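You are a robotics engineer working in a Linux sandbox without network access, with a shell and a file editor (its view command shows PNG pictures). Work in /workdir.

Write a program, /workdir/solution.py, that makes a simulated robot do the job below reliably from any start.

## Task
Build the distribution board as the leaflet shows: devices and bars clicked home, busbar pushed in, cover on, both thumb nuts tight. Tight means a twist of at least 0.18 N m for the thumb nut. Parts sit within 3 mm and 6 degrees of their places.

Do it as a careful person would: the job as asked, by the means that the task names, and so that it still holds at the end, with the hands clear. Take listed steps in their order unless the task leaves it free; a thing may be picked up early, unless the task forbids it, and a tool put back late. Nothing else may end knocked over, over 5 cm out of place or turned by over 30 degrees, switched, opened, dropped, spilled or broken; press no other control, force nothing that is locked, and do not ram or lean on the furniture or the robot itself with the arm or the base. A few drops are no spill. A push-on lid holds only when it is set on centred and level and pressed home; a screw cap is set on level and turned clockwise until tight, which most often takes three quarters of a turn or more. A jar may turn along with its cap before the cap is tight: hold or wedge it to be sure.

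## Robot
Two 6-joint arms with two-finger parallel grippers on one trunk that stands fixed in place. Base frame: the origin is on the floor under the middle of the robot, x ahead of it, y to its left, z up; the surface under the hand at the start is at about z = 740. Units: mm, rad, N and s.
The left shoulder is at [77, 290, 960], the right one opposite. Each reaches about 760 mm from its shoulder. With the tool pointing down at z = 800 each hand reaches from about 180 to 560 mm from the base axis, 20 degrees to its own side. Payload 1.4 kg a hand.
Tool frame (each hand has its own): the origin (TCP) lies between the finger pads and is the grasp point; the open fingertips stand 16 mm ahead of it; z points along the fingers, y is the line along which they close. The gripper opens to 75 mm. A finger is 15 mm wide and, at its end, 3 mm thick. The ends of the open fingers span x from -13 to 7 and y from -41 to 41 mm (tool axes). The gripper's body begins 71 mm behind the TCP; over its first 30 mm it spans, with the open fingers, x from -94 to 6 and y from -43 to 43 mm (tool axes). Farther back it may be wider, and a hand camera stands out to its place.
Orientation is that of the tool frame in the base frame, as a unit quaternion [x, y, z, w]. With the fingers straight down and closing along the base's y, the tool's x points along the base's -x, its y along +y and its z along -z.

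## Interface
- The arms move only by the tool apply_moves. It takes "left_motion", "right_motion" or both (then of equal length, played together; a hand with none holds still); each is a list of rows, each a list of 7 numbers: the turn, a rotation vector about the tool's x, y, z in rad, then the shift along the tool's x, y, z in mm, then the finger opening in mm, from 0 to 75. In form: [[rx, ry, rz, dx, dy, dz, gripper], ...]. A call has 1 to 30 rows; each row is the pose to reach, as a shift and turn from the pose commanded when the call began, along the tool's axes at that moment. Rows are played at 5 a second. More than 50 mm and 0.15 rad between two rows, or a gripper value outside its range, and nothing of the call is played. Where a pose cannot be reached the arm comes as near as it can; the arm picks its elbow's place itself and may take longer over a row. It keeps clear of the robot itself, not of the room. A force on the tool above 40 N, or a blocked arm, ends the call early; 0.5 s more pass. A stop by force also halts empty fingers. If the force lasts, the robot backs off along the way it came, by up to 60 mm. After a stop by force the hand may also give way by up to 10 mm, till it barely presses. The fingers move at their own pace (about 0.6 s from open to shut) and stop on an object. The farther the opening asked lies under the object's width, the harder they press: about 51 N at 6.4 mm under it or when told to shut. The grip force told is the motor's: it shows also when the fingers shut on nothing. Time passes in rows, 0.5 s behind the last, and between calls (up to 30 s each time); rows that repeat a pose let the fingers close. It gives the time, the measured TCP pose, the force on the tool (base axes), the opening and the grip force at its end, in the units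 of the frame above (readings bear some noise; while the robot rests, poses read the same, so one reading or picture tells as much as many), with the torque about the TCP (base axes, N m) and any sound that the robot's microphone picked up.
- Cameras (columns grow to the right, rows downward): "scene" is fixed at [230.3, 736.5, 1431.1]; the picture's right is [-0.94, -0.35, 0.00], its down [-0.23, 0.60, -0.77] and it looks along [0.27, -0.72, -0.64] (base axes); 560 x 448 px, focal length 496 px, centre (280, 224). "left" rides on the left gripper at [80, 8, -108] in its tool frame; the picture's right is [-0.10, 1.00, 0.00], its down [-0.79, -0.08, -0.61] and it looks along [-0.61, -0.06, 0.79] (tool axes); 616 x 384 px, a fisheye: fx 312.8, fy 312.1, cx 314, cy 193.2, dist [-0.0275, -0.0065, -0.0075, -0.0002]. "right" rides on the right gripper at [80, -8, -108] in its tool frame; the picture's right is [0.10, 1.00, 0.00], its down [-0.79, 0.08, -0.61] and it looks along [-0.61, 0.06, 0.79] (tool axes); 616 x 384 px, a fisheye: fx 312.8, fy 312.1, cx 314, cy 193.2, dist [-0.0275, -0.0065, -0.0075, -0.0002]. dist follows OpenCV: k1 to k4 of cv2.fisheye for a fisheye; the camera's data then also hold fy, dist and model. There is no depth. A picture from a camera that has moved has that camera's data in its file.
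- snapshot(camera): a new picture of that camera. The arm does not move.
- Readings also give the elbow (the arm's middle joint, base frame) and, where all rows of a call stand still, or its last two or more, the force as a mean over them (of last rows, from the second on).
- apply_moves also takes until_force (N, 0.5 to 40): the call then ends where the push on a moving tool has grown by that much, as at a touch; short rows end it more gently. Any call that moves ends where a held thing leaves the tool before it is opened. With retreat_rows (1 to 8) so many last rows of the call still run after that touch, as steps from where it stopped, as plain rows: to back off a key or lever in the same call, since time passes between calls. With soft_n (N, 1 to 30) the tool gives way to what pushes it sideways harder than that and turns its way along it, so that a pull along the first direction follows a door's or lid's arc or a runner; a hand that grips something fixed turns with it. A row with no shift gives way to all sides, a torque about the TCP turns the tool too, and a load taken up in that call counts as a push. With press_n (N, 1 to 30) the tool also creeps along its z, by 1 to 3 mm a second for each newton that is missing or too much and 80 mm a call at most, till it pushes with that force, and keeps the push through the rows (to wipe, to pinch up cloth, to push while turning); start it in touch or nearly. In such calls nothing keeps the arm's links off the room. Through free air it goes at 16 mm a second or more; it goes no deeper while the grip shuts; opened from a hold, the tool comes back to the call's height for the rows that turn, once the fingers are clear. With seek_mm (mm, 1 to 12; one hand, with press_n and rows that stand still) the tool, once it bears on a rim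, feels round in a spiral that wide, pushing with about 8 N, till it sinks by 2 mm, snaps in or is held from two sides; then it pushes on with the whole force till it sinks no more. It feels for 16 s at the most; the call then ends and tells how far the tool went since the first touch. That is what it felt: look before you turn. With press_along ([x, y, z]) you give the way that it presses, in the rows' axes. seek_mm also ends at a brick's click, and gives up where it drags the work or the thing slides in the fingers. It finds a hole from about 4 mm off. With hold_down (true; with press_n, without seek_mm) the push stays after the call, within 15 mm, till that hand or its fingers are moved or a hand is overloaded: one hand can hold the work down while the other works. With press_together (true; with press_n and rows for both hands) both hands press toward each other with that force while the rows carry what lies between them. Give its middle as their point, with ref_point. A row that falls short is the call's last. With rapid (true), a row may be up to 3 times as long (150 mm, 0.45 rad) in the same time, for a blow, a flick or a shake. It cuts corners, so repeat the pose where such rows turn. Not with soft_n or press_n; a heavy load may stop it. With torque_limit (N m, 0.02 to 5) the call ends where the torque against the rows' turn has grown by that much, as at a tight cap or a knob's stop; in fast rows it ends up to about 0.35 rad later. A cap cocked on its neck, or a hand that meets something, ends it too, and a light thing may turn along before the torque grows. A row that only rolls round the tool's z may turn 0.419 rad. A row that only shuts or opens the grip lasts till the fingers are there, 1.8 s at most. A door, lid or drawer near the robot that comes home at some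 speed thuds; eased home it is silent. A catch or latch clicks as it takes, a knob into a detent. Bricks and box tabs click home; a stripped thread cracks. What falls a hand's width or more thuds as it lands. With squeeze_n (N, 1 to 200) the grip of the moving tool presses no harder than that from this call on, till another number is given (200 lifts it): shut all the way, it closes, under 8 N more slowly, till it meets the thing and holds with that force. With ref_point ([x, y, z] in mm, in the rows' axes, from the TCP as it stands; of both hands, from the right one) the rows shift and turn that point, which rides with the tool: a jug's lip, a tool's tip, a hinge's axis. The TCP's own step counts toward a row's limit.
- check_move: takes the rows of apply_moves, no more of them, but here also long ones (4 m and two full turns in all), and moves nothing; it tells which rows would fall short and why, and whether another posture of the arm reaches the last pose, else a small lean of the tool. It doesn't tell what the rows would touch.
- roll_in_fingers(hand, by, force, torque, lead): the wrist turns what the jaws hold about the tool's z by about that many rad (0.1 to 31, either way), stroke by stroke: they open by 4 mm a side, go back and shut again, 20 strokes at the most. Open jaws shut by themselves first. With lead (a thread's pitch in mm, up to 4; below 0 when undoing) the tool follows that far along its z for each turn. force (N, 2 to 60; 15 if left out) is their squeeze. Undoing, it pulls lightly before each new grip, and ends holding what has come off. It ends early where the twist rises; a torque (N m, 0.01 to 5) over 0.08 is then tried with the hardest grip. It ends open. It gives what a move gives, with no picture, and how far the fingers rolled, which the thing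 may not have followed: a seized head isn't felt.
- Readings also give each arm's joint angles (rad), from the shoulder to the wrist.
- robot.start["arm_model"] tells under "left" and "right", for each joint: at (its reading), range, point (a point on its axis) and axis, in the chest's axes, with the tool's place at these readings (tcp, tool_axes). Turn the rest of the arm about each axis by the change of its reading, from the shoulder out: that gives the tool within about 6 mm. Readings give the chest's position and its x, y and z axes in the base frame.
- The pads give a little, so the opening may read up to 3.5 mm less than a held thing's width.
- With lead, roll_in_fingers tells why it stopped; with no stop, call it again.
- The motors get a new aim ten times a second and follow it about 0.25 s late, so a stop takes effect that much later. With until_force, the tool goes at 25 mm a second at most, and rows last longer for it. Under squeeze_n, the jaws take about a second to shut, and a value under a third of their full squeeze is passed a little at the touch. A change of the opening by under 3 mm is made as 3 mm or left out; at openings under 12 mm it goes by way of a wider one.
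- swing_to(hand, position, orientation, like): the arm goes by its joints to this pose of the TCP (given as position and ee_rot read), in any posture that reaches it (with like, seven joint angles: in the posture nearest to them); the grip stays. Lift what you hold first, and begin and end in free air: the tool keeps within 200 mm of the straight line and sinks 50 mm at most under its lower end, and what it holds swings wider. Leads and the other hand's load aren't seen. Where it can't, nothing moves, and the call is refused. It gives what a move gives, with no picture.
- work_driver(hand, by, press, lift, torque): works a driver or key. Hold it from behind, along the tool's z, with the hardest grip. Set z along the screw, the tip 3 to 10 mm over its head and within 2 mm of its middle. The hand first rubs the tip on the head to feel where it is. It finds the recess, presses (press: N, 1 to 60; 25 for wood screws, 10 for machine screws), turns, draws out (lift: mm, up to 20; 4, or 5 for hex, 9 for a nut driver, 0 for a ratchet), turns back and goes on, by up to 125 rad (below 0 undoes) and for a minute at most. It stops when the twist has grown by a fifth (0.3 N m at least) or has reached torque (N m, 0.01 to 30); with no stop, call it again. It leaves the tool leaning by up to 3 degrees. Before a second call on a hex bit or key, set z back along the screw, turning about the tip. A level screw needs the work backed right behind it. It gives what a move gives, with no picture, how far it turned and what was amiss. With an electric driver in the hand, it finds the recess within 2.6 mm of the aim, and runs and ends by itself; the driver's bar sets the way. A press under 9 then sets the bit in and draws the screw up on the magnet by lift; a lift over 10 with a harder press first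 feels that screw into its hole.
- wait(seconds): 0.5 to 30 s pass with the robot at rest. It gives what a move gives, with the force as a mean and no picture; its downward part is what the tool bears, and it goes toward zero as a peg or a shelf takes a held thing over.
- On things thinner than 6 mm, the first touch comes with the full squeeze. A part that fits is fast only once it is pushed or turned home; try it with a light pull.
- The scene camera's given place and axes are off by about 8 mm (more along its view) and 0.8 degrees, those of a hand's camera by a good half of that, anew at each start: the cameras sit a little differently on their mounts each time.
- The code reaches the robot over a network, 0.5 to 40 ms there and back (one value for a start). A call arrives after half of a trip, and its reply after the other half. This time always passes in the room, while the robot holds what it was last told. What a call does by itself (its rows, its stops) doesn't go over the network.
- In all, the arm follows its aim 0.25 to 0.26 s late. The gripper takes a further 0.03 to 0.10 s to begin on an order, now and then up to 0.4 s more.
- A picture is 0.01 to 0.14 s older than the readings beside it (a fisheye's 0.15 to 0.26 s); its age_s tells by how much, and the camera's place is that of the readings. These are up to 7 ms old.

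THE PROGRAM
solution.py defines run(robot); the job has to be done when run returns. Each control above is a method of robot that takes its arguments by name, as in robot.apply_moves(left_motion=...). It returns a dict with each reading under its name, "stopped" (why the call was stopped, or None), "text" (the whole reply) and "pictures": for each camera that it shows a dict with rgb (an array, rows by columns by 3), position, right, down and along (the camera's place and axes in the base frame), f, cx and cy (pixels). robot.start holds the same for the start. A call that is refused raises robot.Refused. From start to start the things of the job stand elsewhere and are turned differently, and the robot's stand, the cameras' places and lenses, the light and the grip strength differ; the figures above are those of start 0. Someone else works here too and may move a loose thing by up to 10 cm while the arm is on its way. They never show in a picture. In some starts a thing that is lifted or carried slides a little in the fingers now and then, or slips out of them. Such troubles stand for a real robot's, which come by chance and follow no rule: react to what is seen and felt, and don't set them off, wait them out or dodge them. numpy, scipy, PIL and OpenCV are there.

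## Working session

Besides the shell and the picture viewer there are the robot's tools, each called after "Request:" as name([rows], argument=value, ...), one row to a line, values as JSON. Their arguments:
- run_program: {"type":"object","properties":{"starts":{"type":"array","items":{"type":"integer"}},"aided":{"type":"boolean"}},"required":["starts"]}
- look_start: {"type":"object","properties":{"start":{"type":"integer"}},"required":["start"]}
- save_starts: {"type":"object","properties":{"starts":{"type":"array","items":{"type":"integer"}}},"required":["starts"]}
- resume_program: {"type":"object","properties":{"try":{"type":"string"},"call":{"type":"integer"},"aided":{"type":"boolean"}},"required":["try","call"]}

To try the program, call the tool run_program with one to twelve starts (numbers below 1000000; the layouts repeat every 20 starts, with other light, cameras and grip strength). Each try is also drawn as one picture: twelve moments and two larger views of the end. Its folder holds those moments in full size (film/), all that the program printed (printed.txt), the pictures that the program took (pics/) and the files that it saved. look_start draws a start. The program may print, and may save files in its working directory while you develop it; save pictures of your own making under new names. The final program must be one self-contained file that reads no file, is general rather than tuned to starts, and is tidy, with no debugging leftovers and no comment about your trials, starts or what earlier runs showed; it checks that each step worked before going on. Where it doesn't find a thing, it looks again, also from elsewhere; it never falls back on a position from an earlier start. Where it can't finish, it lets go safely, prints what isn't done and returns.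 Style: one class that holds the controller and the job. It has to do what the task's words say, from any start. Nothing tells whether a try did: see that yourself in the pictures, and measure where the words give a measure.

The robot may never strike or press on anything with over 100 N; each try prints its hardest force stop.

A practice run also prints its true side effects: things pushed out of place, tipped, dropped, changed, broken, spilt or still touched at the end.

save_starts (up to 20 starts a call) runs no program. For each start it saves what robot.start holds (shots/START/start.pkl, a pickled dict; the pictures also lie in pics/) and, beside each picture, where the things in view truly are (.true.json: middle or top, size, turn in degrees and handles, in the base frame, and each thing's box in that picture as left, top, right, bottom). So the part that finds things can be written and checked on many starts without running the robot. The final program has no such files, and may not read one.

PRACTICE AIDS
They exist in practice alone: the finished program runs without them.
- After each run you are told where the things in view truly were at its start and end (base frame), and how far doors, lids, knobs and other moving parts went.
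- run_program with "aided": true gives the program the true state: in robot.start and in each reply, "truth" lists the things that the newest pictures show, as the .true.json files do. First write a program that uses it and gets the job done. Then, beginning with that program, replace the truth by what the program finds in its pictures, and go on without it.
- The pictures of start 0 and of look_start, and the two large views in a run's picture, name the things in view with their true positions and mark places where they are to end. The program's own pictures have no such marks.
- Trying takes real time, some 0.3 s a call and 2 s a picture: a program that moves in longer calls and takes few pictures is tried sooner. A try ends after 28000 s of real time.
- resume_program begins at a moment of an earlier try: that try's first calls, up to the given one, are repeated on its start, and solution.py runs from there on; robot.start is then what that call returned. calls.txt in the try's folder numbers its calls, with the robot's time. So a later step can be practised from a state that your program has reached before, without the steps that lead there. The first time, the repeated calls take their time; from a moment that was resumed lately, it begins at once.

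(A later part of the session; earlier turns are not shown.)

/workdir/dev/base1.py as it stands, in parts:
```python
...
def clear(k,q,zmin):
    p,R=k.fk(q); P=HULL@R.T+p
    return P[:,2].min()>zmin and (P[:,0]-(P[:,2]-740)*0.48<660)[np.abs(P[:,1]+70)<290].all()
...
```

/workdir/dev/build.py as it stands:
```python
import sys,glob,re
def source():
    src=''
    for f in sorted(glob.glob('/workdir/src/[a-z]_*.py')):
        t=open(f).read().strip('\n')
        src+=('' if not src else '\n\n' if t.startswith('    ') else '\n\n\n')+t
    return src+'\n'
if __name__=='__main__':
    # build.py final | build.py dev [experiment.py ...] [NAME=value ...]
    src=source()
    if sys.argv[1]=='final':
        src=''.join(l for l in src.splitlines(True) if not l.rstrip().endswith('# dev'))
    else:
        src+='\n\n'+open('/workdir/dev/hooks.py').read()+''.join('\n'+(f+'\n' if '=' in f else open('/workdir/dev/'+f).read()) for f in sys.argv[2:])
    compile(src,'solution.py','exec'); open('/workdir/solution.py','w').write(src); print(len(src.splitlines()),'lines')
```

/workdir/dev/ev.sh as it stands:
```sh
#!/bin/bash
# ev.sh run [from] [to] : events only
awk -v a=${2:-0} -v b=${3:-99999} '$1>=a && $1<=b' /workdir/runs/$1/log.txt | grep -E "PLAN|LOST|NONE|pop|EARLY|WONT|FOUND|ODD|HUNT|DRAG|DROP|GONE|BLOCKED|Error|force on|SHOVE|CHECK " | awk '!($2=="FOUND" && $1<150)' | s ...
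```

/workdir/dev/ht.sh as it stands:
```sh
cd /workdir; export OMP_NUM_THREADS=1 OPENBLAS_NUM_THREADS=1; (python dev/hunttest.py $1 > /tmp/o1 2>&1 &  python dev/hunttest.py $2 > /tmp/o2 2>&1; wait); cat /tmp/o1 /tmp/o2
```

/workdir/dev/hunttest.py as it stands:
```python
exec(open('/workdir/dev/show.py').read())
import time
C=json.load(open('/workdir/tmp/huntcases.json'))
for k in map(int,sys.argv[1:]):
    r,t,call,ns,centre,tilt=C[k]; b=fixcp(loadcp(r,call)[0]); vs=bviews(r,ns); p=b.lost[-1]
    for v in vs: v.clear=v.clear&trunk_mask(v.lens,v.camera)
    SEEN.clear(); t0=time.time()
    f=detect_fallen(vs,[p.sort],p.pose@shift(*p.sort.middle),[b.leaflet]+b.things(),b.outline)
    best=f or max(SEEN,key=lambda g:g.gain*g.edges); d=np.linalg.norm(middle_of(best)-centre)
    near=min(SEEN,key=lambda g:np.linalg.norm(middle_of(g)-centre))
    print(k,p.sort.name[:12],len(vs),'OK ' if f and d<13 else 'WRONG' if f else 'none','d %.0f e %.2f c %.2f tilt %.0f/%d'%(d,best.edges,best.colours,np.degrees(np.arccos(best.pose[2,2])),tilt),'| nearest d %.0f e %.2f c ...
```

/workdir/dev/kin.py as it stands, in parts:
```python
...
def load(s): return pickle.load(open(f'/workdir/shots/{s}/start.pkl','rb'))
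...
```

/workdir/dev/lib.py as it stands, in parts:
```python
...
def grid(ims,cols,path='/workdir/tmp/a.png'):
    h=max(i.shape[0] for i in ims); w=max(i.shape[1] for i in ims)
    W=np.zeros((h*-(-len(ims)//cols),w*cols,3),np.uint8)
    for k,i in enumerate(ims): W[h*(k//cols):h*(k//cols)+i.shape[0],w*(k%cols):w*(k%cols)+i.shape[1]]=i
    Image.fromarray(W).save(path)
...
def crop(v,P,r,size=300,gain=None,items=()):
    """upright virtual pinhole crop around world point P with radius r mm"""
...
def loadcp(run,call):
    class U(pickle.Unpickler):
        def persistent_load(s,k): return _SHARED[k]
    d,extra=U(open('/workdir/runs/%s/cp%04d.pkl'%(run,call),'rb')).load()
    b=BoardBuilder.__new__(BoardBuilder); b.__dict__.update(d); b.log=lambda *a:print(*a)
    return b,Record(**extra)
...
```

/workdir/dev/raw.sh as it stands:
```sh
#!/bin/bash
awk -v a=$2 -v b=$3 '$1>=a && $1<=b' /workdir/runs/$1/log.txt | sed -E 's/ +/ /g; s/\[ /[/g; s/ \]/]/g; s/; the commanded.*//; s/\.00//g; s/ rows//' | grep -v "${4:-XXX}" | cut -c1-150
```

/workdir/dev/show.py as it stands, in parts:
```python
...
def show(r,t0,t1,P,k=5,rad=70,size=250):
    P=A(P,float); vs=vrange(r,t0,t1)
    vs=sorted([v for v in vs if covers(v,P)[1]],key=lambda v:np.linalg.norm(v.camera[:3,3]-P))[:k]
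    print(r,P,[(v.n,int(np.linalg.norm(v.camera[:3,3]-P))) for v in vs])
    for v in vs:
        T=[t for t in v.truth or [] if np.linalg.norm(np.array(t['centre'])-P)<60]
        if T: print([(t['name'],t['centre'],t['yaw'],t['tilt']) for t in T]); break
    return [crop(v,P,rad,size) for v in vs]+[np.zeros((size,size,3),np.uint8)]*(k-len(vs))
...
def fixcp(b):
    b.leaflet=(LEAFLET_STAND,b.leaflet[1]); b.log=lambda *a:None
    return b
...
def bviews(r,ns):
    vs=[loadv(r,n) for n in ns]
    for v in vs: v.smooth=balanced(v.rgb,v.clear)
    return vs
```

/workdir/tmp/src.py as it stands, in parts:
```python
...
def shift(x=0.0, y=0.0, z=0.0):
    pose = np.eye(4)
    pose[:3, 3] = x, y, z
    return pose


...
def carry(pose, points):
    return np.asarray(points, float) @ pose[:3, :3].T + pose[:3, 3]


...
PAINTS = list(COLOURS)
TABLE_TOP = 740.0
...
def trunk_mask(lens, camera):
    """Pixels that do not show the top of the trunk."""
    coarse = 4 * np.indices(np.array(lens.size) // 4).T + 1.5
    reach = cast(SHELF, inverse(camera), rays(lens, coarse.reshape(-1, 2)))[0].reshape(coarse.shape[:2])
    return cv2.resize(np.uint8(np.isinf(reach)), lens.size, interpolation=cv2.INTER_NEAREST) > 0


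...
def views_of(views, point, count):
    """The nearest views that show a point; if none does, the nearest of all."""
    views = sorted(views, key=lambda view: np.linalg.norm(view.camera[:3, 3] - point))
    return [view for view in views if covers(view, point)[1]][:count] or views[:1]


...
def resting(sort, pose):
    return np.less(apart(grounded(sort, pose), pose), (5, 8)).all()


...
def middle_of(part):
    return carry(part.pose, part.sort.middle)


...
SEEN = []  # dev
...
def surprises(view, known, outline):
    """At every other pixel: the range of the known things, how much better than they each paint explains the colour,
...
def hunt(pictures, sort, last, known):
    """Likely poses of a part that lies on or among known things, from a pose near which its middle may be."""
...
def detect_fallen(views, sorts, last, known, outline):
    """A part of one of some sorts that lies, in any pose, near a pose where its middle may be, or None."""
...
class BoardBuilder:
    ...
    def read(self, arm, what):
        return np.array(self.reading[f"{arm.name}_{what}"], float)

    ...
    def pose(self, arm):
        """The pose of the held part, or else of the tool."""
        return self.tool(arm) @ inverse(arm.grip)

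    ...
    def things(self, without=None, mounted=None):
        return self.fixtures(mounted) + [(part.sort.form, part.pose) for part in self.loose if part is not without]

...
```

```bash
cd /workdir && cat > /tmp/q.py <<'E'
exec(open('/workdir/dev/show.py').read())
C=json.load(open('/workdir/tmp/huntcases.json')); ims=[]
for k in (4,11,25,26):
    r,t,call,ns,centre,tilt=C[k]; b=fixcp(loadcp(r,call)[0]); vs=bviews(r,ns); p=b.lost[-1]
    print(k,p.sort.name,middle_of(p),centre)
    P=np.array(centre,float); w=views_of(vs,P,5); ims+=[crop(v,P,70,240) for v in w]+[np.zeros((240,240,3),np.uint8)]*(5-len(w))
    if k==26:
        SEEN.clear(); f=detect_fallen(vs,[p.sort],p.pose@shift(*p.sort.middle),[b.leaflet]+b.things(),b.outline)
        for g in SEEN: print(g.sort.name,middle_of(g),g.gain,g.edges,g.colours,resting(g.sort,g.pose))
        print(f)
grid(ims,5)
E
python /tmp/q.py
```

```text
4 blue breaker [491.41  13.74 905.3 ] [651.0, 121.0, 776.0]
11 yellow breaker [484.62 -13.8  874.43] [547, 75, 783]
25 earth leakage breaker [593.11 261.35 859.38] [610.0, 253.0, 758.0]
26 earth leakage breaker [342.26 482.66 912.22] [252.0, 543.0, 758.0]
earth leakage breaker [249.05 536.51 756.57] 922.2345854362435 0.06307724728438091 0.5982798147444711 False
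earth leakage breaker [255.5  535.22 754.81] 1000.7008392583591 0.04450355107894902 0.7407609425564922 False
earth leakage breaker [252.11 538.93 778.  ] -456.8305686517017 0.02624273329492639 -0.25878521119435227 True
earth leakage breaker [249.88 540.98 764.88] 1042.7667471466107 0.09679690559002689 0.7305860344427801 False
earth leakage breaker [248.65 547.24 753.75] 1015.5755280198035 0.17033675286477015 1.0859607062267782 False
earth leakage breaker [242.8  531.07 754.1 ] 1466.9322902301346 0.19604510832432429 0.7191415383937978 False
earth leakage breaker [261.16 552.99 769.37] 761.9393383303001 0.309245667327104 0.6141246957622118 False
main switch [245.95 544.6  757.7 ] 1567.4420711787177 0.7135209515485361 1.1726234363630346 True
earth leakage breaker [235.51 538.13 752.08] 675.1019816093365 0.07503677884476367 1.1058107148442822 False
earth leakage breaker [279.44 541.8  757.7 ] -577.0288185731815 0.05311625348871336 -0.20309721635472688 True
None
```

View /workdir/tmp/a.png

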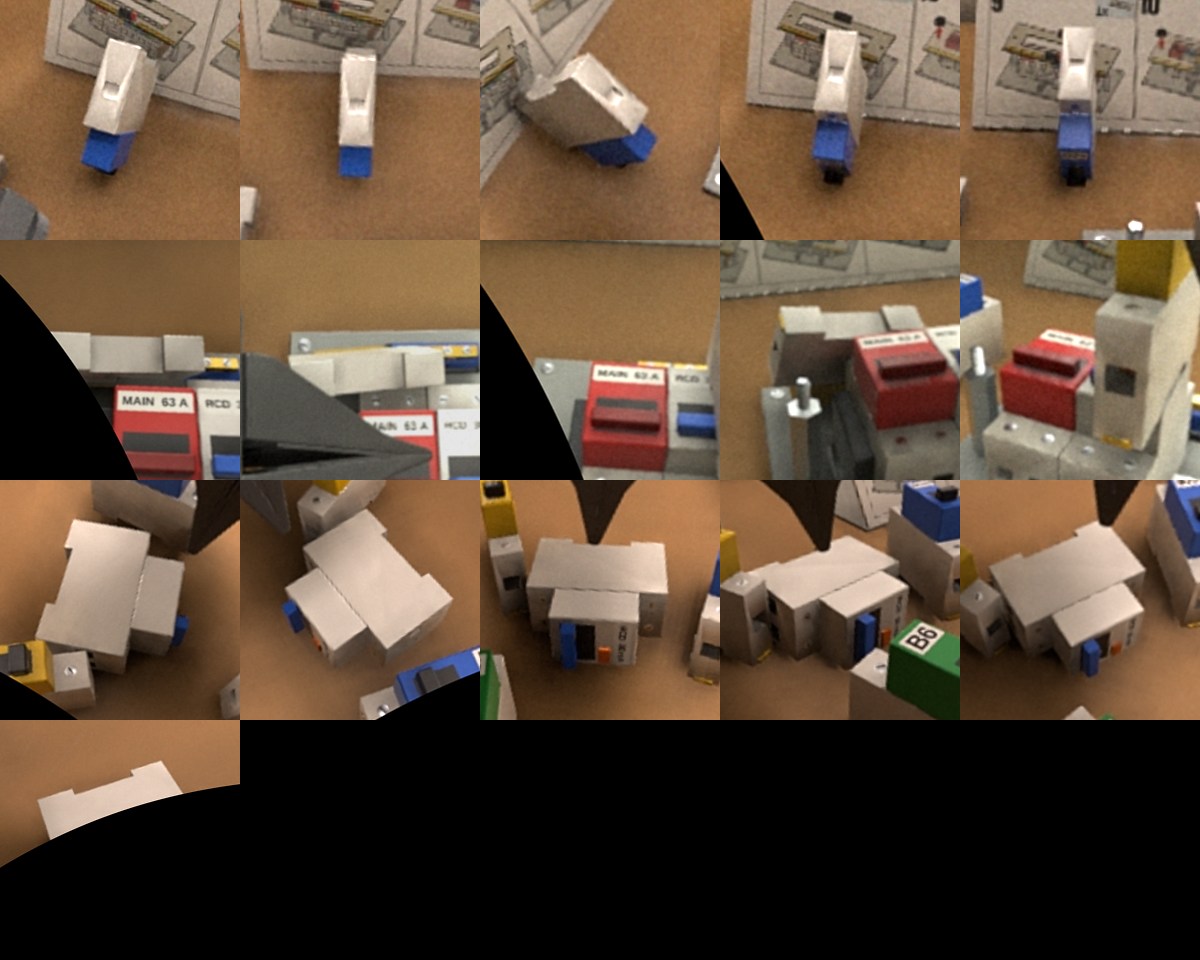

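```bash
cd /workdir && sh dev/ht.sh "11 11 11 11" "25 11 11 11" | cut -c1-200; python dev/build.py dev LIMIT=3000
```

```text
11 yellow break 10 none d 293 e 0.13 c -0.77 tilt 97/158 | nearest d 173 e 0.12 c -0.20 7 s
11 yellow break 10 none d 313 e 0.00 c -0.90 tilt 0/158 | nearest d 188 e 0.11 c -0.07 5 s
11 yellow break 10 none d 212 e 0.13 c -0.25 tilt 17/158 | nearest d 181 e 0.13 c -0.20 7 s
11 yellow break 10 none d 430 e 0.25 c 1.06 tilt 3/158 | nearest d 12 e 0.13 c 0.11 7 s
25 earth leakag 5 OK  d 3 e 0.69 c 0.83 tilt 90/90  8 s
11 yellow break 10 none d 313 e 0.00 c -0.90 tilt 0/158 | nearest d 188 e 0.11 c -0.07 5 s
11 yellow break 10 none d 212 e 0.13 c -0.25 tilt 17/158 | nearest d 181 e 0.13 c -0.20 7 s
11 yellow break 10 none d 430 e 0.25 c 1.06 tilt 3/158 | nearest d 12 e 0.13 c 0.11 7 s
2352 lines
```

```bash
cd /workdir && cat > /tmp/q.py <<'E'
exec(open('/workdir/dev/show.py').read())
C=json.load(open('/workdir/tmp/huntcases.json')); ims=[]
r,t,call,ns,centre,tilt=C[11]; b=fixcp(loadcp(r,call)[0]); vs=bviews(r,ns); p=b.lost[-1]
for v in vs: v.clear=v.clear&trunk_mask(v.lens,v.camera)
last=p.pose@shift(*p.sort.middle)
known=[b.leaflet]+b.things()
print([(q.sort.name,middle_of(q).round()) for q in b.loose])
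w=views_of(vs,last[:3,3]*(1,1,0)+TABLE_TOP*Z,6)
pics=[surprises(v,known,b.outline) for v in w]
for pc in pics:
    g=pc.gains[[PAINTS.index('white'),PAINTS.index('yellow'),PAINTS.index('black')]].transpose(1,2,0)
    ims.append(np.clip(pc.view.smooth[::2,::2],0,255).astype(np.uint8)[::-1,::-1]); ims.append(np.clip(128+g*30,0,255).astype(np.uint8)[::-1,::-1])
for P in hunt(pics,p.sort,last,known): print(carry(P,p.sort.middle),P[2,:3])
grid(ims,4)
E
python /tmp/q.py
```

```text
[('cover', array([ 512., -385.,  751.])), ('arrester socket', array([298., -27., 749.])), ('green breaker', array([470., 239., 778.])), ('green breaker', array([537., 292., 778.])), ('black breaker', array([442., 280., 778.])), ('blue breaker', array([557., 174., 778.])), ('blue breaker', array([401., 322., 778.])), ('end stop', array([386., -43., 745.])), ('arrester cartridge', array([ 521., -269.,  746.])), ('thumb nut', array([ 448., -224.,  746.])), ('thumb nut', array([ 623., -194.,  746.])), ('busbar', array([283., 285., 747.]))]
[715.78 -31.12 802.94] [1. 0. 0.]
[715.78 -31.12 795.82] [-1.  0.  0.]
[715.78 -31.12 778.  ] [0. 1. 0.]
[715.78 -31.12 820.76] [-0.  1.  0.]
[745.84 -89.11 839.34] [ 0. -0. -1.]
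[719.76 104.34 814.04] [ 0. -0.  1.]
[728.55 -26.28 824.44] [-1. -0.  0.]
[721.77 -53.39 806.48] [-1. -0.  0.]
[797.85  -3.33 898.26] [-0.  1.  0.]
[820.46  21.76 870.99] [ 1.  0. -0.]
```

View /workdir/tmp/a.png

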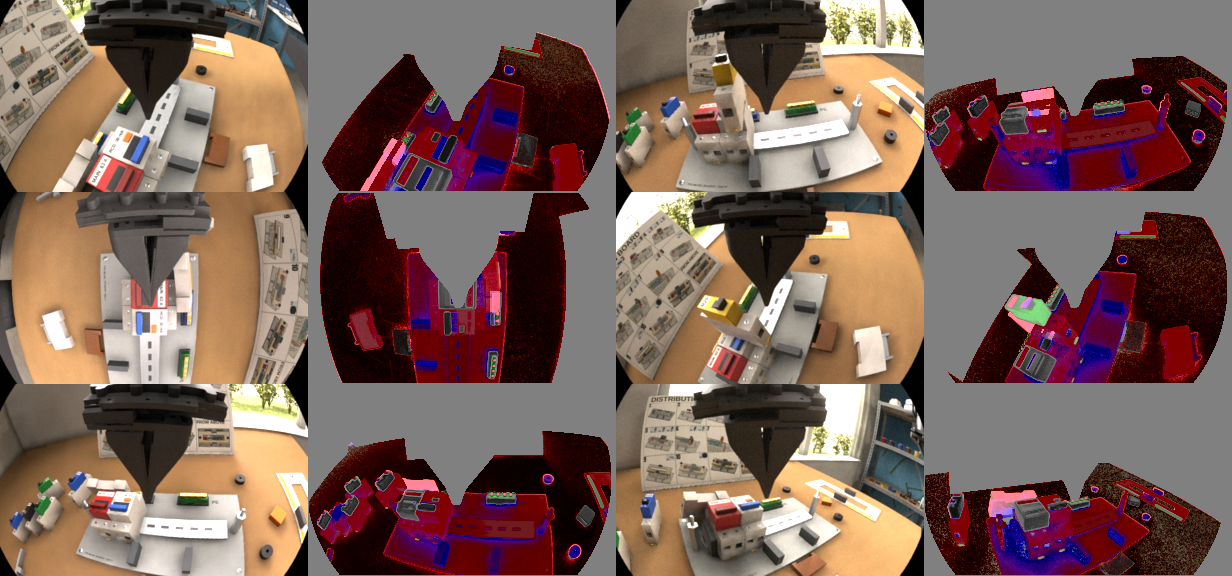

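Request:
run_program(starts=[241,242,244,246])

```text
start 241: the program ran to its end; ended at 1509 s after 1138 calls; force stops 0; side effects: none; picture: runs/034_start241/film.png
truly, at the start (base frame, mm): comb busbar middle [292.0, -39.0, 747.0], turned 146.0 degrees; board cover middle [523.0, -412.0, 751.0], turned -160.0 degrees; main switch middle [684.0, 323.0, 758.0], turned -112.0 degrees; earth leakage breaker middle [590.0, 214.0, 777.0], turned -97.0 degrees; circuit breaker middle [552.0, 362.0, 777.0], turned -67.0 degrees; circuit breaker middle [639.0, 74.0, 777.0], turned -110.0 degrees; circuit breaker middle [477.0, 216.0, 777.0], turned -115.0 degrees; circuit breaker middle [340.0, 339.0, 777.0], turned -77.0 degrees; circuit breaker middle [448.0, 305.0, 777.0], turned -68.0 degrees; circuit breaker middle [552.0, 282.0, 777.0], turned -91.0 degrees; arrester socket middle [331.0, 94.0, 749.0], turned 105.0 degrees; end stop middle [591.0, -231.0, 745.0], turned -13.0 degrees; arrester cartridge middle [259.0, -182.0, 747.0], turned 148.0 degrees; neutral bar middle [613.0, -71.0, 747.0], turned -101.0 degrees; earth bar middle [399.0, 212.0, 747.0], turned -84.0 degrees; thumb nut middle [331.0, -239.0, 746.0], turned -105.0 degrees
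truly, at the end (base frame, mm): comb busbar middle [448.0, -44.0, 776.0], turned -90.0 degrees; board cover middle [496.0, -30.0, 809.0], turned -90.0 degrees; main switch middle [495.0, 56.0, 788.0], turned -90.0 degrees; earth leakage breaker middle [495.0, 20.0, 788.0], turned -90.0 degrees; circuit breaker middle [495.0, -7.0, 788.0], turned -90.0 degrees; circuit breaker middle [495.0, -61.0, 788.0], turned -90.0 degrees; circuit breaker middle [495.0, -97.0, 788.0], turned -90.0 degrees; circuit breaker middle [495.0, -25.0, 788.0], turned -90.0 degrees; circuit breaker middle [495.0, -79.0, 788.0], turned -90.0 degrees; circuit breaker middle [495.0, -43.0, 788.0], turned -90.0 degrees; arrester socket middle [495.0, -115.0, 782.0], turned -90.0 degrees; end stop middle [495.0, -129.0, 768.0], turned -90.0 degrees; arrester cartridge middle [495.0, -115.0, 813.0], turned -90.0 degrees; thumb nut middle [495.0, 102.0, 807.0], turned -111.0 degrees; thumb nut middle [495.0, -162.0, 807.0], turned 151.0 degrees; folded orange t-shirt middle [-33.0, 689.0, 769.0], turned 1.0 degrees

start 242: the program ran to its end; ended at 1772 s after 1331 calls; force stops 0; side effects: none; picture: runs/034_start242/film.png
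truly, at the start (base frame, mm): comb busbar middle [640.0, -85.0, 747.0], turned -75.0 degrees; board cover middle [512.0, -382.0, 751.0], turned -176.0 degrees; main switch middle [432.0, 163.0, 758.0], turned 87.0 degrees; earth leakage breaker middle [655.0, 171.0, 758.0], turned -87.0 degrees; circuit breaker middle [454.0, 374.0, 777.0], turned -75.0 degrees; circuit breaker middle [561.0, 171.0, 777.0], turned -100.0 degrees; circuit breaker middle [476.0, 236.0, 777.0], turned -91.0 degrees; circuit breaker middle [408.0, 320.0, 777.0], turned -89.0 degrees; circuit breaker middle [448.0, 277.0, 777.0], turned -82.0 degrees; circuit breaker middle [542.0, 289.0, 777.0], turned -120.0 degrees; arrester socket middle [303.0, -28.0, 749.0], turned 45.0 degrees; end stop middle [390.0, -43.0, 745.0], turned 179.0 degrees; arrester cartridge middle [523.0, -269.0, 747.0], turned 41.0 degrees; neutral bar middle [705.0, -264.0, 747.0], turned -26.0 degrees; earth bar middle [226.0, 147.0, 747.0], turned -132.0 degrees; thumb nut middle [625.0, -195.0, 746.0], turned 43.0 degrees
truly, at the end (base frame, mm): comb busbar middle [448.0, -42.0, 776.0], turned -90.0 degrees; board cover middle [494.0, -31.0, 809.0], turned -90.0 degrees; main switch middle [495.0, 56.0, 788.0], turned -90.0 degrees; earth leakage breaker middle [495.0, 20.0, 788.0], turned -90.0 degrees; circuit breaker middle [495.0, -7.0, 788.0], turned -90.0 degrees; circuit breaker middle [495.0, -25.0, 788.0], turned -90.0 degrees; circuit breaker middle [495.0, -97.0, 788.0], turned -90.0 degrees; circuit breaker middle [495.0, -61.0, 788.0], turned -90.0 degrees; circuit breaker middle [495.0, -79.0, 788.0], turned -90.0 degrees; circuit breaker middle [495.0, -43.0, 788.0], turned -90.0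 degrees; arrester socket middle [495.0, -115.0, 782.0], turned -90.0 degrees; arrester cartridge middle [495.0, -115.0, 813.0], turned -90.0 degrees; thumb nut middle [495.0, -162.0, 807.0], turned -97.0 degrees; thumb nut middle [495.0, 102.0, 807.0], turned 155.0 degrees; folded orange t-shirt middle [-33.0, 689.0, 769.0], turned 1.0 degrees; folded orange t-shirt middle [-36.0, 696.0, 749.0], turned -1.0 degrees

start 244: the program ran to its end; ended at 2288 s after 1703 calls; force stops 0; side effects: none; picture: runs/034_start244/film.png
truly, at the start (base frame, mm): comb busbar middle [616.0, -75.0, 747.0], turned 90.0 degrees; board cover middle [474.0, -458.0, 751.0], turned 18.0 degrees; main switch middle [298.0, 58.0, 758.0], turned -174.0 degrees; earth leakage breaker middle [639.0, 382.0, 758.0], turned 172.0 degrees; circuit breaker middle [598.0, 172.0, 777.0], turned -89.0 degrees; circuit breaker middle [601.0, 120.0, 777.0], turned -71.0 degrees; circuit breaker middle [476.0, 187.0, 777.0], turned -100.0 degrees; circuit breaker middle [351.0, 262.0, 777.0], turned -82.0 degrees; circuit breaker middle [330.0, 217.0, 777.0], turned -89.0 degrees; circuit breaker middle [497.0, 124.0, 777.0], turned -124.0 degrees; arrester socket middle [261.0, -148.0, 749.0], turned -134.0 degrees; end stop middle [343.0, -139.0, 745.0], turned 11.0 degrees; arrester cartridge middle [520.0, -292.0, 747.0], turned 100.0 degrees; neutral bar middle [645.0, -289.0, 747.0], turned 164.0 degrees; thumb nut middle [560.0, -243.0, 746.0], turned 14.0 degrees; thumb nut middle [625.0, -187.0, 746.0], turned 131.0 degrees
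truly, at the end (base frame, mm): comb busbar middle [448.0, -93.0, 776.0], turned -90.0 degrees; board cover middle [495.0, -81.0, 809.0], turned -90.0 degrees; main switch middle [495.0, 6.0, 788.0], turned -90.0 degrees; earth leakage breaker middle [495.0, -30.0, 788.0], turned -90.0 degrees; circuit breaker middle [495.0, -57.0, 788.0], turned -90.0 degrees; circuit breaker middle [495.0, -111.0, 788.0], turned -90.0 degrees; circuit breaker middle [495.0, -147.0, 788.0], turned -90.0 degrees; circuit breaker middle [495.0, -75.0, 788.0], turned -90.0 degrees; circuit breaker middle [495.0, -129.0, 788.0], turned -90.0 degrees; circuit breaker middle [495.0, -93.0, 788.0], turned -90.0 degrees; arrester socket middle [495.0, -165.0, 782.0], turned -90.0 degrees; end stop middle [495.0, -179.0, 768.0], turned -91.0 degrees; arrester cartridge middle [495.0, -165.0, 813.0], turned -90.0 degrees; thumb nut middle [495.0, 52.0, 807.0], turned -144.0 degrees; thumb nut middle [495.0, -212.0, 807.0], turned 67.0 degrees

start 246: the program ran to its end; ended at 1860 s after 1402 calls; force stops 0; side effects: none; picture: runs/034_start246/film.png
truly, at the start (base frame, mm): comb busbar middle [624.0, -80.0, 747.0], turned 86.0 degrees; board cover middle [632.0, -418.0, 751.0], turned -12.0 degrees; main switch middle [506.0, 442.0, 758.0], turned 59.0 degrees; earth leakage breaker middle [666.0, 278.0, 758.0], turned -36.0 degrees; circuit breaker middle [454.0, 365.0, 777.0], turned -92.0 degrees; circuit breaker middle [556.0, 160.0, 777.0], turned -114.0 degrees; circuit breaker middle [353.0, 220.0, 777.0], turned -68.0 degrees; circuit breaker middle [531.0, 325.0, 777.0], turned -83.0 degrees; circuit breaker middle [369.0, 269.0, 777.0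], turned -94.0 degrees; circuit breaker middle [479.0, 266.0, 777.0], turned -102.0 degrees; arrester socket middle [319.0, 30.0, 749.0], turned 96.0 degrees; end stop middle [325.0, -217.0, 745.0], turned -167.0 degrees; arrester cartridge middle [353.0, -115.0, 747.0], turned -177.0 degrees; neutral bar middle [608.0, -245.0, 747.0], turned -1.0 degrees; earth bar middle [470.0, 190.0, 747.0], turned 48.0 degrees; thumb nut middle [686.0, -286.0, 746.0], turned -170.0 degrees
truly, at the end (base frame, mm): comb busbar middle [448.0, -42.0, 776.0], turned -90.0 degrees; board cover middle [495.0, -30.0, 809.0], turned -91.0 degrees; main switch middle [495.0, 56.0, 788.0], turned -90.0 degrees; earth leakage breaker middle [495.0, 20.0, 788.0], turned -90.0 degrees; circuit breaker middle [495.0, -7.0, 788.0], turned -90.0 degrees; circuit breaker middle [495.0, -61.0, 788.0], turned -90.0 degrees; circuit breaker middle [495.0, -97.0, 788.0], turned -90.0 degrees; circuit breaker middle [495.0, -25.0, 788.0], turned -90.0 degrees; circuit breaker middle [495.0, -79.0, 788.0], turned -90.0 degrees; circuit breaker middle [495.0, -43.0, 788.0], turned -90.0 degrees; arrester socket middle [495.0, -115.0, 782.0], turned -90.0 degrees; end stop middle [495.0, -129.0, 768.0], turned -91.0 degrees; arrester cartridge middle [495.0, -115.0, 814.0], turned -90.0 degrees; thumb nut middle [495.0, -162.0, 807.0], turned -172.0 degrees; thumb nut middle [495.0, 102.0, 807.0], turned 74.0 degrees
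```

```bash
cd /workdir; ls runs/034_start242 | grep -v "^v[0-9]\|^cp" ; cat runs/034_start24*/printed.txt; for s in 241 242 244 246; do echo == $s; sh dev/ev.sh 034_start$s | grep -v "PLAN.*seat" | head -50; done
```

```text
calls.txt
film
film.png
log.txt
pics
printed.txt
solution.py
== 241
163.8 FOUND socket [327.6 88.8 748.8] [1 0 0] 0.6 1.1
163.8 FOUND main switch [687.4 310 757.7] [1 0 0] 0.7 0.9
163.8 FOUND RCD [590.8 203 777.5] [0 0 1] 0.6 0.9
163.8 FOUND black [449.9 297.9 777.5] [0 0 1] 0.5 0.9
163.8 FOUND blue [637.2 61.9 777.5] [0 0 1] 0.6 0.8
163.8 FOUND green [476.9 208.2 777.5] [0 0 1] 0.5 0.8
163.8 FOUND busbar [285.3 -44.3 747] [0 0 1] 0.6 0.8
163.8 FOUND blue [341.2 333.3 777.5] [0 0 1] 0.6 0.7
163.8 FOUND yellow [554.9 352 777.5] [0 0 1] 0.6 0.7
163.8 FOUND green [553.7 273.3 777.5] [0 0 1] 0.6 0.6
163.8 FOUND end stop [581.9 -244.7 744.9] [1 0 0] 0.4 0.6
163.8 FOUND cartridge [248.8 -187.9 746.3] [1 0 0] 0.6 0.3
163.8 FOUND neutral bar [607.2 -83.6 747] [0 1 0] 0.6 0.4
163.8 FOUND thumb nut [319.6 -247.4 746.2] [0 0 1] 0.6 0.7
163.8 FOUND thumb nut [399.5 -211.8 746.2] [0 0 1] 0.6 0.7
163.8 FOUND earth bar [397.9 205.3 747] [0 1 0] 0.5 0.4
163.8 PLAN neutral bar R 27.8 w 56 lean 35 35 at [607 -84 747] [283.6 230.1 747]
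220.8 PLAN neutral bar R 18.6 w 56 lean 50 40 at [278 220 747] [340 -160 740]
302.5 PLAN earth bar R 17.7 w 56 lean 50 40 at [398 205 747] [280 -460 740]
390.8 PLAN main switch L 15.2 w 46 lean 45 45 at [687 310 758] [538.7 532.4 757.7]
423.9 PLAN main switch L 7.9 w 44.6 lean 45 45 at [519 499 758] [340 220 740]
488.5 PLAN RCD L 7.9 w 35.4 lean 25 25 at [591 203 778] [440 460 740]
825.8 PLAN end stop R 14.5 w 29 lean 5 5 at [582 -245 745] [271.5 -474.7 744.9]
998.3 PLAN thumb nut R 18.1 w 25.3 lean 0 0 at [320 -247 746] [280 0 740]
1269.2 BLOCKED PICK
== 242
178.9 FOUND socket [298.8 -27.6 748.8] [1 0 0] 0.6 1.1
178.9 FOUND yellow [447.6 377.1 777.5] [0 0 1] 0.6 0.7
178.9 FOUND busbar [637.3 -84.3 747] [0 0 1] 0.6 1.0
178.9 FOUND green [470.9 238.8 777.5] [0 0 1] 0.6 0.8
178.9 FOUND green [536.8 292.3 777.5] [0 0 1] 0.6 0.7
178.9 FOUND blue [401.9 321.8 777.5] [0 0 1] 0.6 0.6
178.9 FOUND blue [557.5 174 777.5] [0 0 1] 0.6 0.7
178.9 FOUND end stop [386.3 -42.9 744.9] [1 0 0] 0.5 0.6
183.3 FOUND cartridge [521.2 -269 746.3] [1 0 0] 0.7 0.5
183.3 FOUND thumb nut [448.4 -224.2 746.2] [0 0 1] 0.6 0.6
183.3 FOUND neutral bar [705.6 -264.1 747] [0 1 0] 0.6 0.4
183.3 FOUND earth bar [220 147.1 747] [0 1 0] 0.5 0.4
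183.3 FOUND thumb nut [624.1 -194.8 746.2] [0 0 1] 0.5 0.6
183.3 FOUND black [442.4 280 777.5] [0 0 1] 0.6 0.8
183.3 EARLY busbar
183.3 PLAN busbar R 12.6 w 16 lean 30 30 at [637 -84 747] [281.3 263.7 740]
211.9 PLAN neutral bar R 29.2 w 21.5 lean 45 45 at [706 -264 747] [446.9 -271.7 747]
252.8 PLAN neutral bar R 18.3 w 56 lean 50 40 at [438 -280 747] [340 -120 740]
341.9 PLAN earth bar L 25.6 w 56 lean 20 20 at [220 147 747] [303.6 330.1 747]
366.3 PLAN earth bar R 18 w 56 lean 50 40 at [301 322 747] [280 -360 740]
454 PLAN main switch L 8.1 w 44.6 lean 30 60 at [427 164 758] [300 440 740]
521.2 PLAN RCD L 19.7 w 46 lean 30 30 at [652 175 758] [366.5 536.9 757.7]
550.9 PLAN RCD L 7.9 w 44.6 lean 45 45 at [359 499 758] [280 360 740]
652.2 PLAN blue L 8.1 w 17.6 lean 35 35 at [558 174 778] [320 -140 740]
721.1 PLAN green L 8 w 17.6 lean 35 35 at [537 292 778] [320 -140 740]
870.8 PLAN black L 8.2 w 44.6 lean 10 10 at [517 320 778] [280 120 740]
930.9 PLAN green L 8.1 w 17.6 lean 5 5 at [471 239 778] [280 120 740]
992.1 PLAN socket L 10.7 w 46 lean 0 0 at [299 -28 749] [294.6 170.5 748.8]
1251.1 PLAN thumb nut R 17.8 w 25.3 lean 0 0 at [448 -224 746] [280 -80 740]
== 244
173.5 FOUND socket [272.5 -142.2 748.8] [1 0 0] 0.6 1.1
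173.5 FOUND black [337.7 225.6 777.5] [0 0 1] 0.6 0.8
173.5 FOUND green [506.7 133.3 777.5] [0 0 1] 0.6 0.7
173.5 FOUND green [484.8 197.9 777.5] [0 0 1] 0.6 0.7
173.5 FOUND busbar [628 -65.5 747] [0 0 1] 0.6 0.9
173.5 FOUND blue [358.5 271.2 777.5] [0 0 1] 0.6 0.5
173.5 FOUND blue [611.1 130.9 777.5] [0 0 1] 0.6 0.5
173.5 FOUND end stop [354.8 -133.5 744.9] [1 0 0] 0.5 0.5
173.5 FOUND cartridge [534.1 -284.9 746.3] [1 0 0] 0.7 0.5
173.5 FOUND neutral bar [659.9 -280.5 747] [0 1 0] 0.6 0.4
173.5 FOUND earth bar [625.3 236.7 747] [0 1 0] 0.5 0.4
173.5 FOUND thumb nut [639.4 -178.5 746.2] [0 0 1] 0.6 0.6
173.5 FOUND thumb nut [574 -235.7 746.2] [0 0 1] 0.5 0.6
173.5 FOUND yellow [608.2 183 777.5] [0 0 1] 0.5 0.6
173.5 EARLY busbar
173.5 PLAN busbar R 12.7 w 16 lean 40 40 at [628 -66 747] [340 -244 740]
214.1 PLAN neutral bar R 28.9 w 21.5 lean 30 30 at [660 -281 747] [463.6 -330.1 747]
249.6 PLAN neutral bar R 18.7 w 56 lean 50 40 at [461 -320 747] [280 -360 740]
330.4 DRAG earth bar L [625.3 236.7 747] [-140 0 0] [0.1 -0 -0.9]
376.7 FOUND earth bar [489.1 236.3 747] [0 1 0] 0.6 0.5
376.7 PLAN earth bar L 25.2 w 56 lean 5 5 at [489 236 747] [280 170.7 747]
407.6 PLAN earth bar R 17.8 w 56 lean 50 40 at [280 157 747] [280 -360 740]
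459.1 LOST earth bar 0 14.0
483.8 HUNT [572.9 -127.6 795.2] True
483.8 FOUND earth bar [516.9 -142.5 761.6] [0 -1 -0] 0.6 0.4
483.8 EARLY earth bar
483.8 DRAG earth bar R [516.9 -142.5 761.6] [-107.2 -89.9 0] [0 -0 -1]
542.7 HUNT [409.8 -232.9 760.7] True
542.7 FOUND earth bar [502.9 -153.8 762] [-0 1 0] 0.6 0.3
542.7 EARLY earth bar
542.7 PLAN earth bar R 26.2 w 21.5 lean 1.5 0 at [503 -154 762] [386.9 -331.7 747]
566.4 LOST earth bar 0 21.5
586.5 FOUND earth bar [464.5 -254.3 747] [0 1 0] 0.6 0.4
586.5 PLAN earth bar R 26.2 w 56 lean 5 5 at [465 -254 747] [463.6 -309.9 747]
611.7 PLAN earth bar R 18.1 w 56 lean 50 40 at [457 -320 747] [280 -500 740]
652.5 PLAN earth bar R 18.1 w 56 lean 50 40 at [278 -498 747] [280 -500 740]
726.2 PLAN main switch L 10.2 w 46 lean 0 0 at [307 65 758] [281.2 132.4 757.7]
793.5 PLAN RCD L 7.9 w 44.6 lean 40 50 at [648 395 758] [380 140 740]
871.6 PLAN yellow L 8.2 w 17.6 lean 30 30 at [608 183 778] [300 20 740]
888.3 LOST yellow 0 17.6
910.9 GONE blue [611.1 130.9 777.5]
910.9 HUNT [547.5 107 878] True
910.9 FOUND blue [631.8 79.7 748.8] [-1 0 0] 0.5 0.7
910.9 FOUND yellow [617.1 141.6 757.5] [-0.9 0 0.2] 0.7 0.8
910.9 EARLY yellow
910.9 PLAN yellow L 16.5 w 44.6 lean 45.7 30 at [617 142 758] [281.2 132.4 748.8]
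958.4 PLAN yellow R 8.9 w 44.6 lean 45 45 at [299 101 749] [280 -360 740]
1119.1 PLAN blue L 18.2 w 46 lean 35 35 at [632 80 749] [538.7 472.4 748.8]
1151.4 PLAN blue L 8.7 w 44.6 lean 40 50 at [517 439 749] [300 20 740]
1249.7 PLAN green L 7.7 w 17.6 lean 10 10 at [485 198 778] [300 20 740]
== 246
163.9 FOUND socket [315.3 25.4 748.8] [1 0 0] 0.6 1.0
163.9 FOUND green [351 215.9 777.5] [0 0 1] 0.6 0.7
163.9 FOUND black [367.6 264.9 777.5] [0 0 1] 0.6 0.7
163.9 FOUND green [478.8 261.3 777.5] [0 0 1] 0.6 0.7
163.9 FOUND busbar [621.7 -87.8 747] [0 0 1] 0.6 0.8
163.9 FOUND blue [530.8 319.9 777.5] [0 0 1] 0.6 0.7
163.9 FOUND yellow [454 360.7 777.5] [0 0 1] 0.6 0.6
163.9 FOUND blue [554.8 154.2 777.5] [0 0 1] 0.6 0.8
163.9 FOUND end stop [319.9 -222.8 744.9] [1 0 0] 0.5 0.5
163.9 FOUND earth bar [468.8 184 747] [0 1 0] 0.6 0.4
163.9 FOUND neutral bar [604.7 -255.2 747] [0 1 0] 0.5 0.3
163.9 FOUND cartridge [348.6 -121.3 746.3] [1 0 0] 0.6 0.3
163.9 FOUND thumb nut [503.1 -268.4 746.2] [0 0 1] 0.5 0.5
163.9 FOUND thumb nut [683.2 -296.5 746.2] [0 0 1] 0.5 0.5
163.9 EARLY busbar
163.9 PLAN busbar R 13.6 w 16 lean 35 35 at [622 -88 747] [278.6 -323.7 740]
206.3 PLAN neutral bar R 27.8 w 21.5 lean 15 15 at [605 -255 747] [450.5 -498.1 747]
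241.1 PLAN neutral bar R 18.6 w 56 lean 50 40 at [440 -500 747] [280 -140 740]
326.4 PLAN earth bar L 25.7 w 56 lean 15 15 at [469 184 747] [340 130.7 747]
350.8 PLAN earth bar R 17.9 w 56 lean 50 40 at [336 121 747] [280 -440 740]
438.7 PLAN main switch L 14.4 w 44.6 lean 10 10 at [508 438 758] [271.2 524.1 757.7]
463.5 PLAN main switch L 7.7 w 44.6 lean 30 60 at [301 499 758] [460 500 740]
527 PLAN blue L 8.6 w 17.6 lean 30 30 at [555 154 778] [480 180 740]
555 PLAN RCD L 15.8 w 46 lean 40 40 at [666 271 758] [478.7 532.4 757.7]
585.9 PLAN RCD L 8 w 44.6 lean 45 45 at [458 501 758] [280 340 740]
965.5 PLAN end stop R 15.3 w 29 lean 5 5 at [320 -223 745] [271.5 -65.2 744.9]
1032.8 PLAN cartridge R 12 w 32 lean 5 5 at [349 -121 746] [408 -266 746.3]
1119.1 BLOCKED PICK
1158.4 PLAN cover R 12 w 11 lean 25 25 at [628 -429 751] [360 -320 740]
1218.6 PLAN thumb nut R 18.1 w 25.3 lean 0 0 at [503 -268 746] [280 0 740]
1532.1 REPLAN
1556.9 FOUND thumb nut [685.7 -296.5 746.2] [0 0 1] 0.5 0.4
1556.9 PLAN thumb nut R 22.3 w 25.3 lean 40 40 at [686 -297 746] [520 -280 740]
1574.2 REPLAN
1600 FOUND thumb nut [685.5 -298.1 746.2] [0 0 1] 0.5 0.3
1600 PLAN thumb nut R 22.4 w 25.3 lean 40 40 at [686 -298 746] [520 -280 740]
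```

View /workdir/runs/034_start242/film.png

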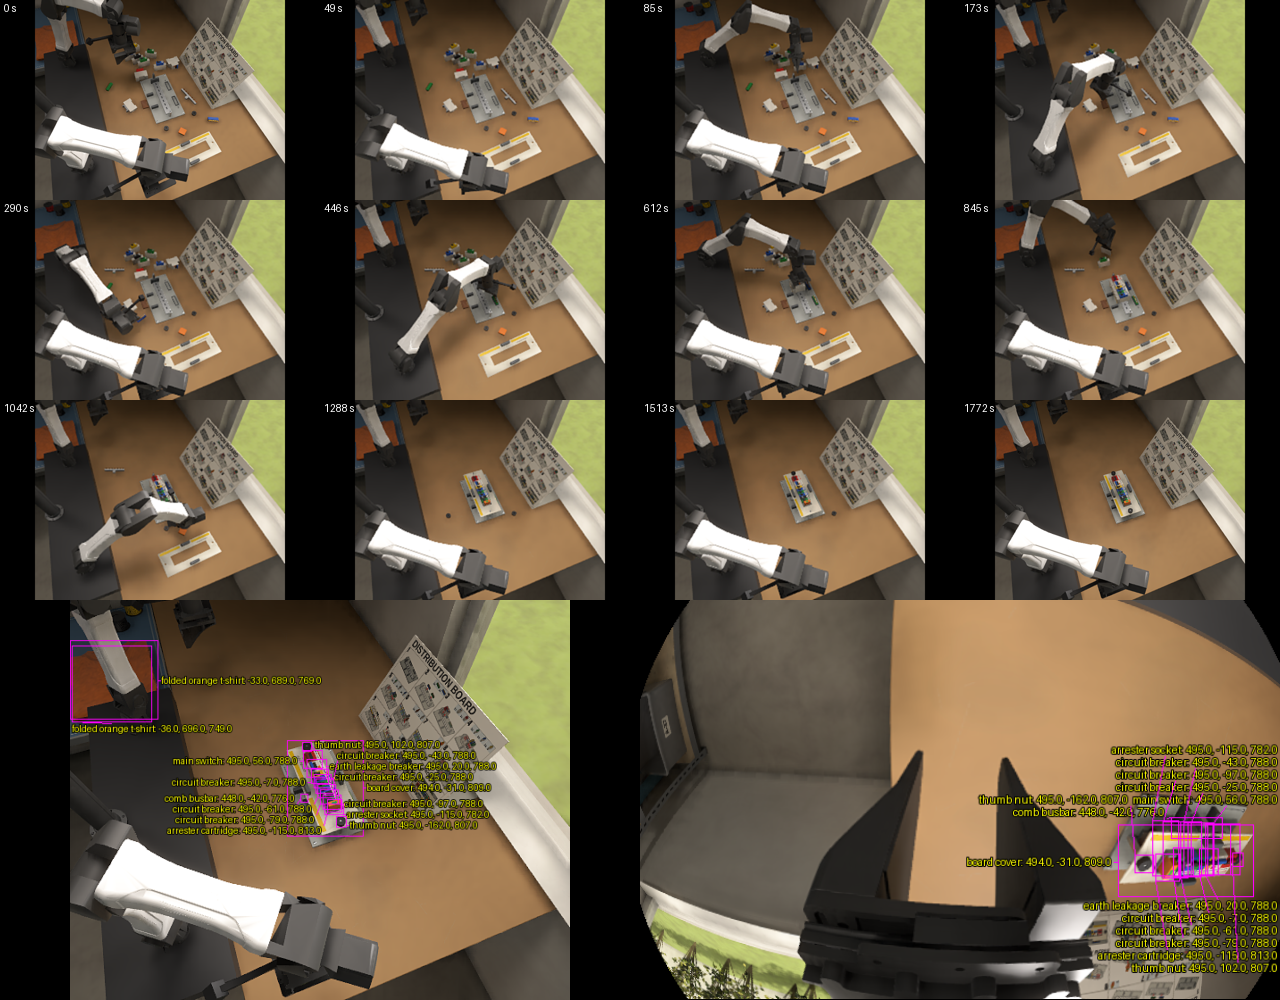

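```bash
cd /workdir && sh dev/raw.sh 034_start241 1250 1285 servo | tail -40; echo; sh dev/raw.sh 034_start246 1105 1135 servo | tail -30
```

```text
1250.4 #995 l 1 [493. 102.7 816.6] err [5.7 -1.6 7.6] F [-3.3 0.4 0.7] w 23.20 g 49.90 
1250.4 NUT step 2202 48 [-1.24 0.9 -2.37 2.76] 0.41 23.2 
1251.1 #996 l 1 [493.7 103.1 816.9] err [6.4 -1.3 7.9] F [-2.7 0.3 1.2] w 23.20 g 49.70 
1251.1 NUT step 2205 45 [-1.74 1.45 -2.06 3.16] 0.38 23.2 
1251.8 #997 l 1 [493.7 102.6 817.1] err [6.3 -2. 8.1] F [3.1 -2.6 4.5] w 23.20 g 49.80 
1251.8 NUT step 2208 42 [-1.14 1.51 -1.86 3.3] 0.46 23.2 
1252.5 #998 l 1 [494.3 104. 817.2] err [0.6 2.1 -0.7] F [-1.5 0. 0.8] w 23.20 g 49.90 
1253.6 #999 l 2 [496.4 102.4 817.4] err [2.7 0.5 -0.5] F [1.1 0.1 1.] w 35 g 0.10 
1254.9 #1000 l 4 [486.2 100.5 856.8] err [-1.7 2.9 -6.2] F [-0.7 0.8 -0.5] w 35 g 0.10 
1254.9 CHECKPOINT step 1000
1254.9 PLAN thumb nut right 9.84 w 25.30 lean 15 15 skew 0 at [400. -212. 746.] seat real 1227 cpu 120
1262.0 #1001 l 12 [248.4 480.3 975.9] err [2.1 7.5 -1.8] F [1.7 1. 0.3] w 35 g 0.10 
1264.4 #1002 r 9 [398.2 -195.8 807.8] err [2. 0.3 1.8] F [0.2 -0.1 1.2] w 35.70 g 0.10 
1265.1 #1003 r 1 [398.3 -196.2 807.9] err [2.1 -0.1 1.8] F [0.9 -0.2 0.1] w 35.70 g 0.10 
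1265.1 #1004 view 111 right
1265.1 refit thumb nut 0.59 0.78 63.50 [1.32 0.94 0.6] 2.06
1265.1 aim 0.95 2.41 1.56
1266.1 #1005 r 2 [402.6 -195. 786.4] err [-1.1 0.1 1.8] F [0.9 0.3 0.] w 35.70 g 0.10 
1267.0 #1006 r 2 [406.5 -194.6 772.1] err [-1.6 0.3 2.3] F [-2.9 -0.4 -0.3] w 35.70 g 0 
1267.7 #1007 r 1 [406.2 -194.8 770.8] err [-4.6 0.1 9.4] F [-4.4 -1.5 8.2] w 35.70 g 0 
1268.4 #1008 r 1 [405.1 -195.6 768.2] err [-7.9 -0.7 11.9] F [-6.2 -1.5 9.7] w 35.70 g 0.10 
1269.2 #1009 r 1 [403. -195.3 765.3] err [-7. 0.7 13.2] F [-4.9 -0.5 9.6] w 35.70 g 0 
1269.2 BLOCKED PICK
1270.5 #1010 r 4 [399. -196.7 792.6] err [1. 1.2 -0.8] F [1.5 0.2 -1.] w 35.70 g 0 
1270.5 CHECKPOINT step 1010
1270.5 PLAN thumb nut right 9.84 w 25.30 lean 15 15 skew 0 at [401. -211. 746.] seat real 1241 cpu 124
1276.1 #1011 r 5 [400. -200.8 804.] err [-0.9 1.4 -2.1] F [0.4 0.7 0.1] w 35.70 g 0 
1276.8 #1012 r 1 [400. -200.8 803.9] err [-0.9 1.4 -2.2] F [0.6 0.2 -0.7] w 35.70 g 0 
1276.8 #1013 view 112 right
1276.8 refit thumb nut 0.57 0.85 63.50 [0.84 -1.15 0.57] 0.08
1276.8 aim 0.63 2.41 1.42
1277.8 #1014 r 2 [406.4 -197.1 784.8] err [-0.5 2.7 0.2] F [-1.5 -0.6 -0.4] w 35.70 g 0.10 
1278.5 #1015 r 1 [408. -198.5 785.2] err [0.8 3.2 0.7] F [1. 0.3 0.4] w 35.70 g 0 
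1279.2 #1016 r 1 [407.2 -199.4 784.6] err [0.8 3.2 0.5] F [0.2 0.3 0.] w 35.70 g 0 
1280.1 #1017 r 2 [408.9 -199.5 771.3] err [-0.4 1.3 0.6] F [-1.5 0.2 0.4] w 35.70 g 0.20 
1280.9 #1018 r 1 [411.8 -197.5 764.4] err [-0. 0.8 1.5] F [0.2 0.5 0.1] w 35.70 g 0 
1282.0 #1019 r 2 [412.1 -197.8 764.5] err [0.3 0.5 1.6] F [1. -0.4 1.] w 23.60 g 50.30 
1282.9 #1020 r 2 [412.1 -197.8 764.5] err [0.3 0.5 1.6] F [0.8 -0.5 0.6] w 23.60 g 50 
1283.8 #1021 r 2 [408.9 -199. 779.3] err [-3.2 0.1 -1.9] F [-0.5 -0.5 0.4] w 23.60 g 50.20 

1109.1 #939 l 1 [264.9 -253.1 909.1] err [-0.9 -0.6 -3.3] F [-0.2 1.6 -0.2] w 0 g 42.50 
1109.1 #940 view 112 left
1109.1 refit busbar 0.72 0.98 234.50 [-0.77 2.8 0.34] 0.43
1112.6 #941 l 14 [303.7 -265.8 792.5] err [0.6 0.5 3.] F [-2.1 1.4 0.8] w 25.90 g 0 
1113.3 #942 l 1 [303.7 -265.9 792.7] err [0.6 0.4 3.2] F [-0.1 -0.4 0.5] w 25.90 g 0.10 
1113.3 #943 view 113 left
1113.3 refit busbar 0.59 0.70 189.50 [0.11 -0.46 1.09] 0.33
1113.3 aim 2.15 3.63 2.41
1114.4 #944 l 2 [299.2 -281.4 778.3] err [2.4 2.1 2.1] F [-1.4 2.4 -0.2] w 25.90 g 0.10 
1115.1 #945 l 1 [298. -284.4 777.3] err [2.9 0.6 2.6] F [-0.6 0.2 0.2] w 25.90 g 0.10 
1115.9 #946 l 1 [297.2 -285.7 776.4] err [2.9 -1.3 2.5] F [1.6 -3.1 0.3] w 25.90 g 0.10 
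1116.7 #947 l 1 [295.7 -282.5 771.] err [1.6 0.4 -2.8] F [-1.3 1.5 -0.1] w 25.90 g 0.10 
1117.4 #948 l 1 [295.6 -282.4 772.1] err [0.7 1.2 -5.3] F [-0.5 -0.7 -0.6] w 25.90 g 0.10 
1118.2 #949 l 1 [296. -282.3 774.8] err [0.3 2.1 -5.4] F [0.4 0.6 -1.1] w 25.90 g 0.10 
1119.1 #950 l 2 [295.6 -295.4 777.8] err [3. 0.2 5.3] F [0.1 2.4 0.5] w 25.90 g 0 
1119.1 BLOCKED PICK
1120.3 #951 l 3 [302. -266.1 785.6] err [1.2 1.4 -2.9] F [-1.6 2. -0.1] w 25.90 g 0.10 
1120.3 CHECKPOINT step 951
1120.3 PLAN busbar right 6.05 w 16 lean 10 10 skew 0 at [281. -318. 747.] seat real 1021 cpu 110
1126.1 #952 l 24 [249. 476.4 974.7] err [0.9 1.6 -2.8] F [0.7 0.2 0.1] w 25.90 g 0.10 
1129.8 #953 r 16 [296.5 -287.8 804.3] err [0.4 1.2 0.2] F [0.7 -0.1 0.1] w 25.90 g 0.10 
1130.6 #954 r 1 [296.3 -287.8 804.3] err [0.2 1.2 0.2] F [0.2 0.3 0.1] w 25.90 g 0.10 
1130.6 #955 view 114 right
1130.6 refit busbar 0.61 0.93 230.50 [-0.34 -2.28 0.18] 0.50
1130.6 aim 0.96 2.51 2.34
1131.6 #956 r 2 [293.9 -293.9 783.9] err [-0.7 1.2 2.3] F [-0.5 0.4 1.] w 25.90 g 0.10 
1132.3 #957 r 1 [292.4 -296.2 780.4] err [-2.7 -0.3 0.4] F [0.2 0.1 -0.2] w 25.90 g 0.10 
1133.1 #958 r 1 [295. -295.5 781.] err [-1.6 -0.4 0.1] F [0.3 0.5 0.4] w 25.90 g 0.10 
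1134.0 #959 r 2 [295.8 -296.1 769.2] err [0.3 0.9 1.7] F [0. -0.3 0.5] w 25.90 g 0 
1134.8 #960 r 1 [294.4 -296.8 760.6] err [0.9 2.4 1.9] F [-0.3 -0.1 0.3] w 25.90 g 0 
```

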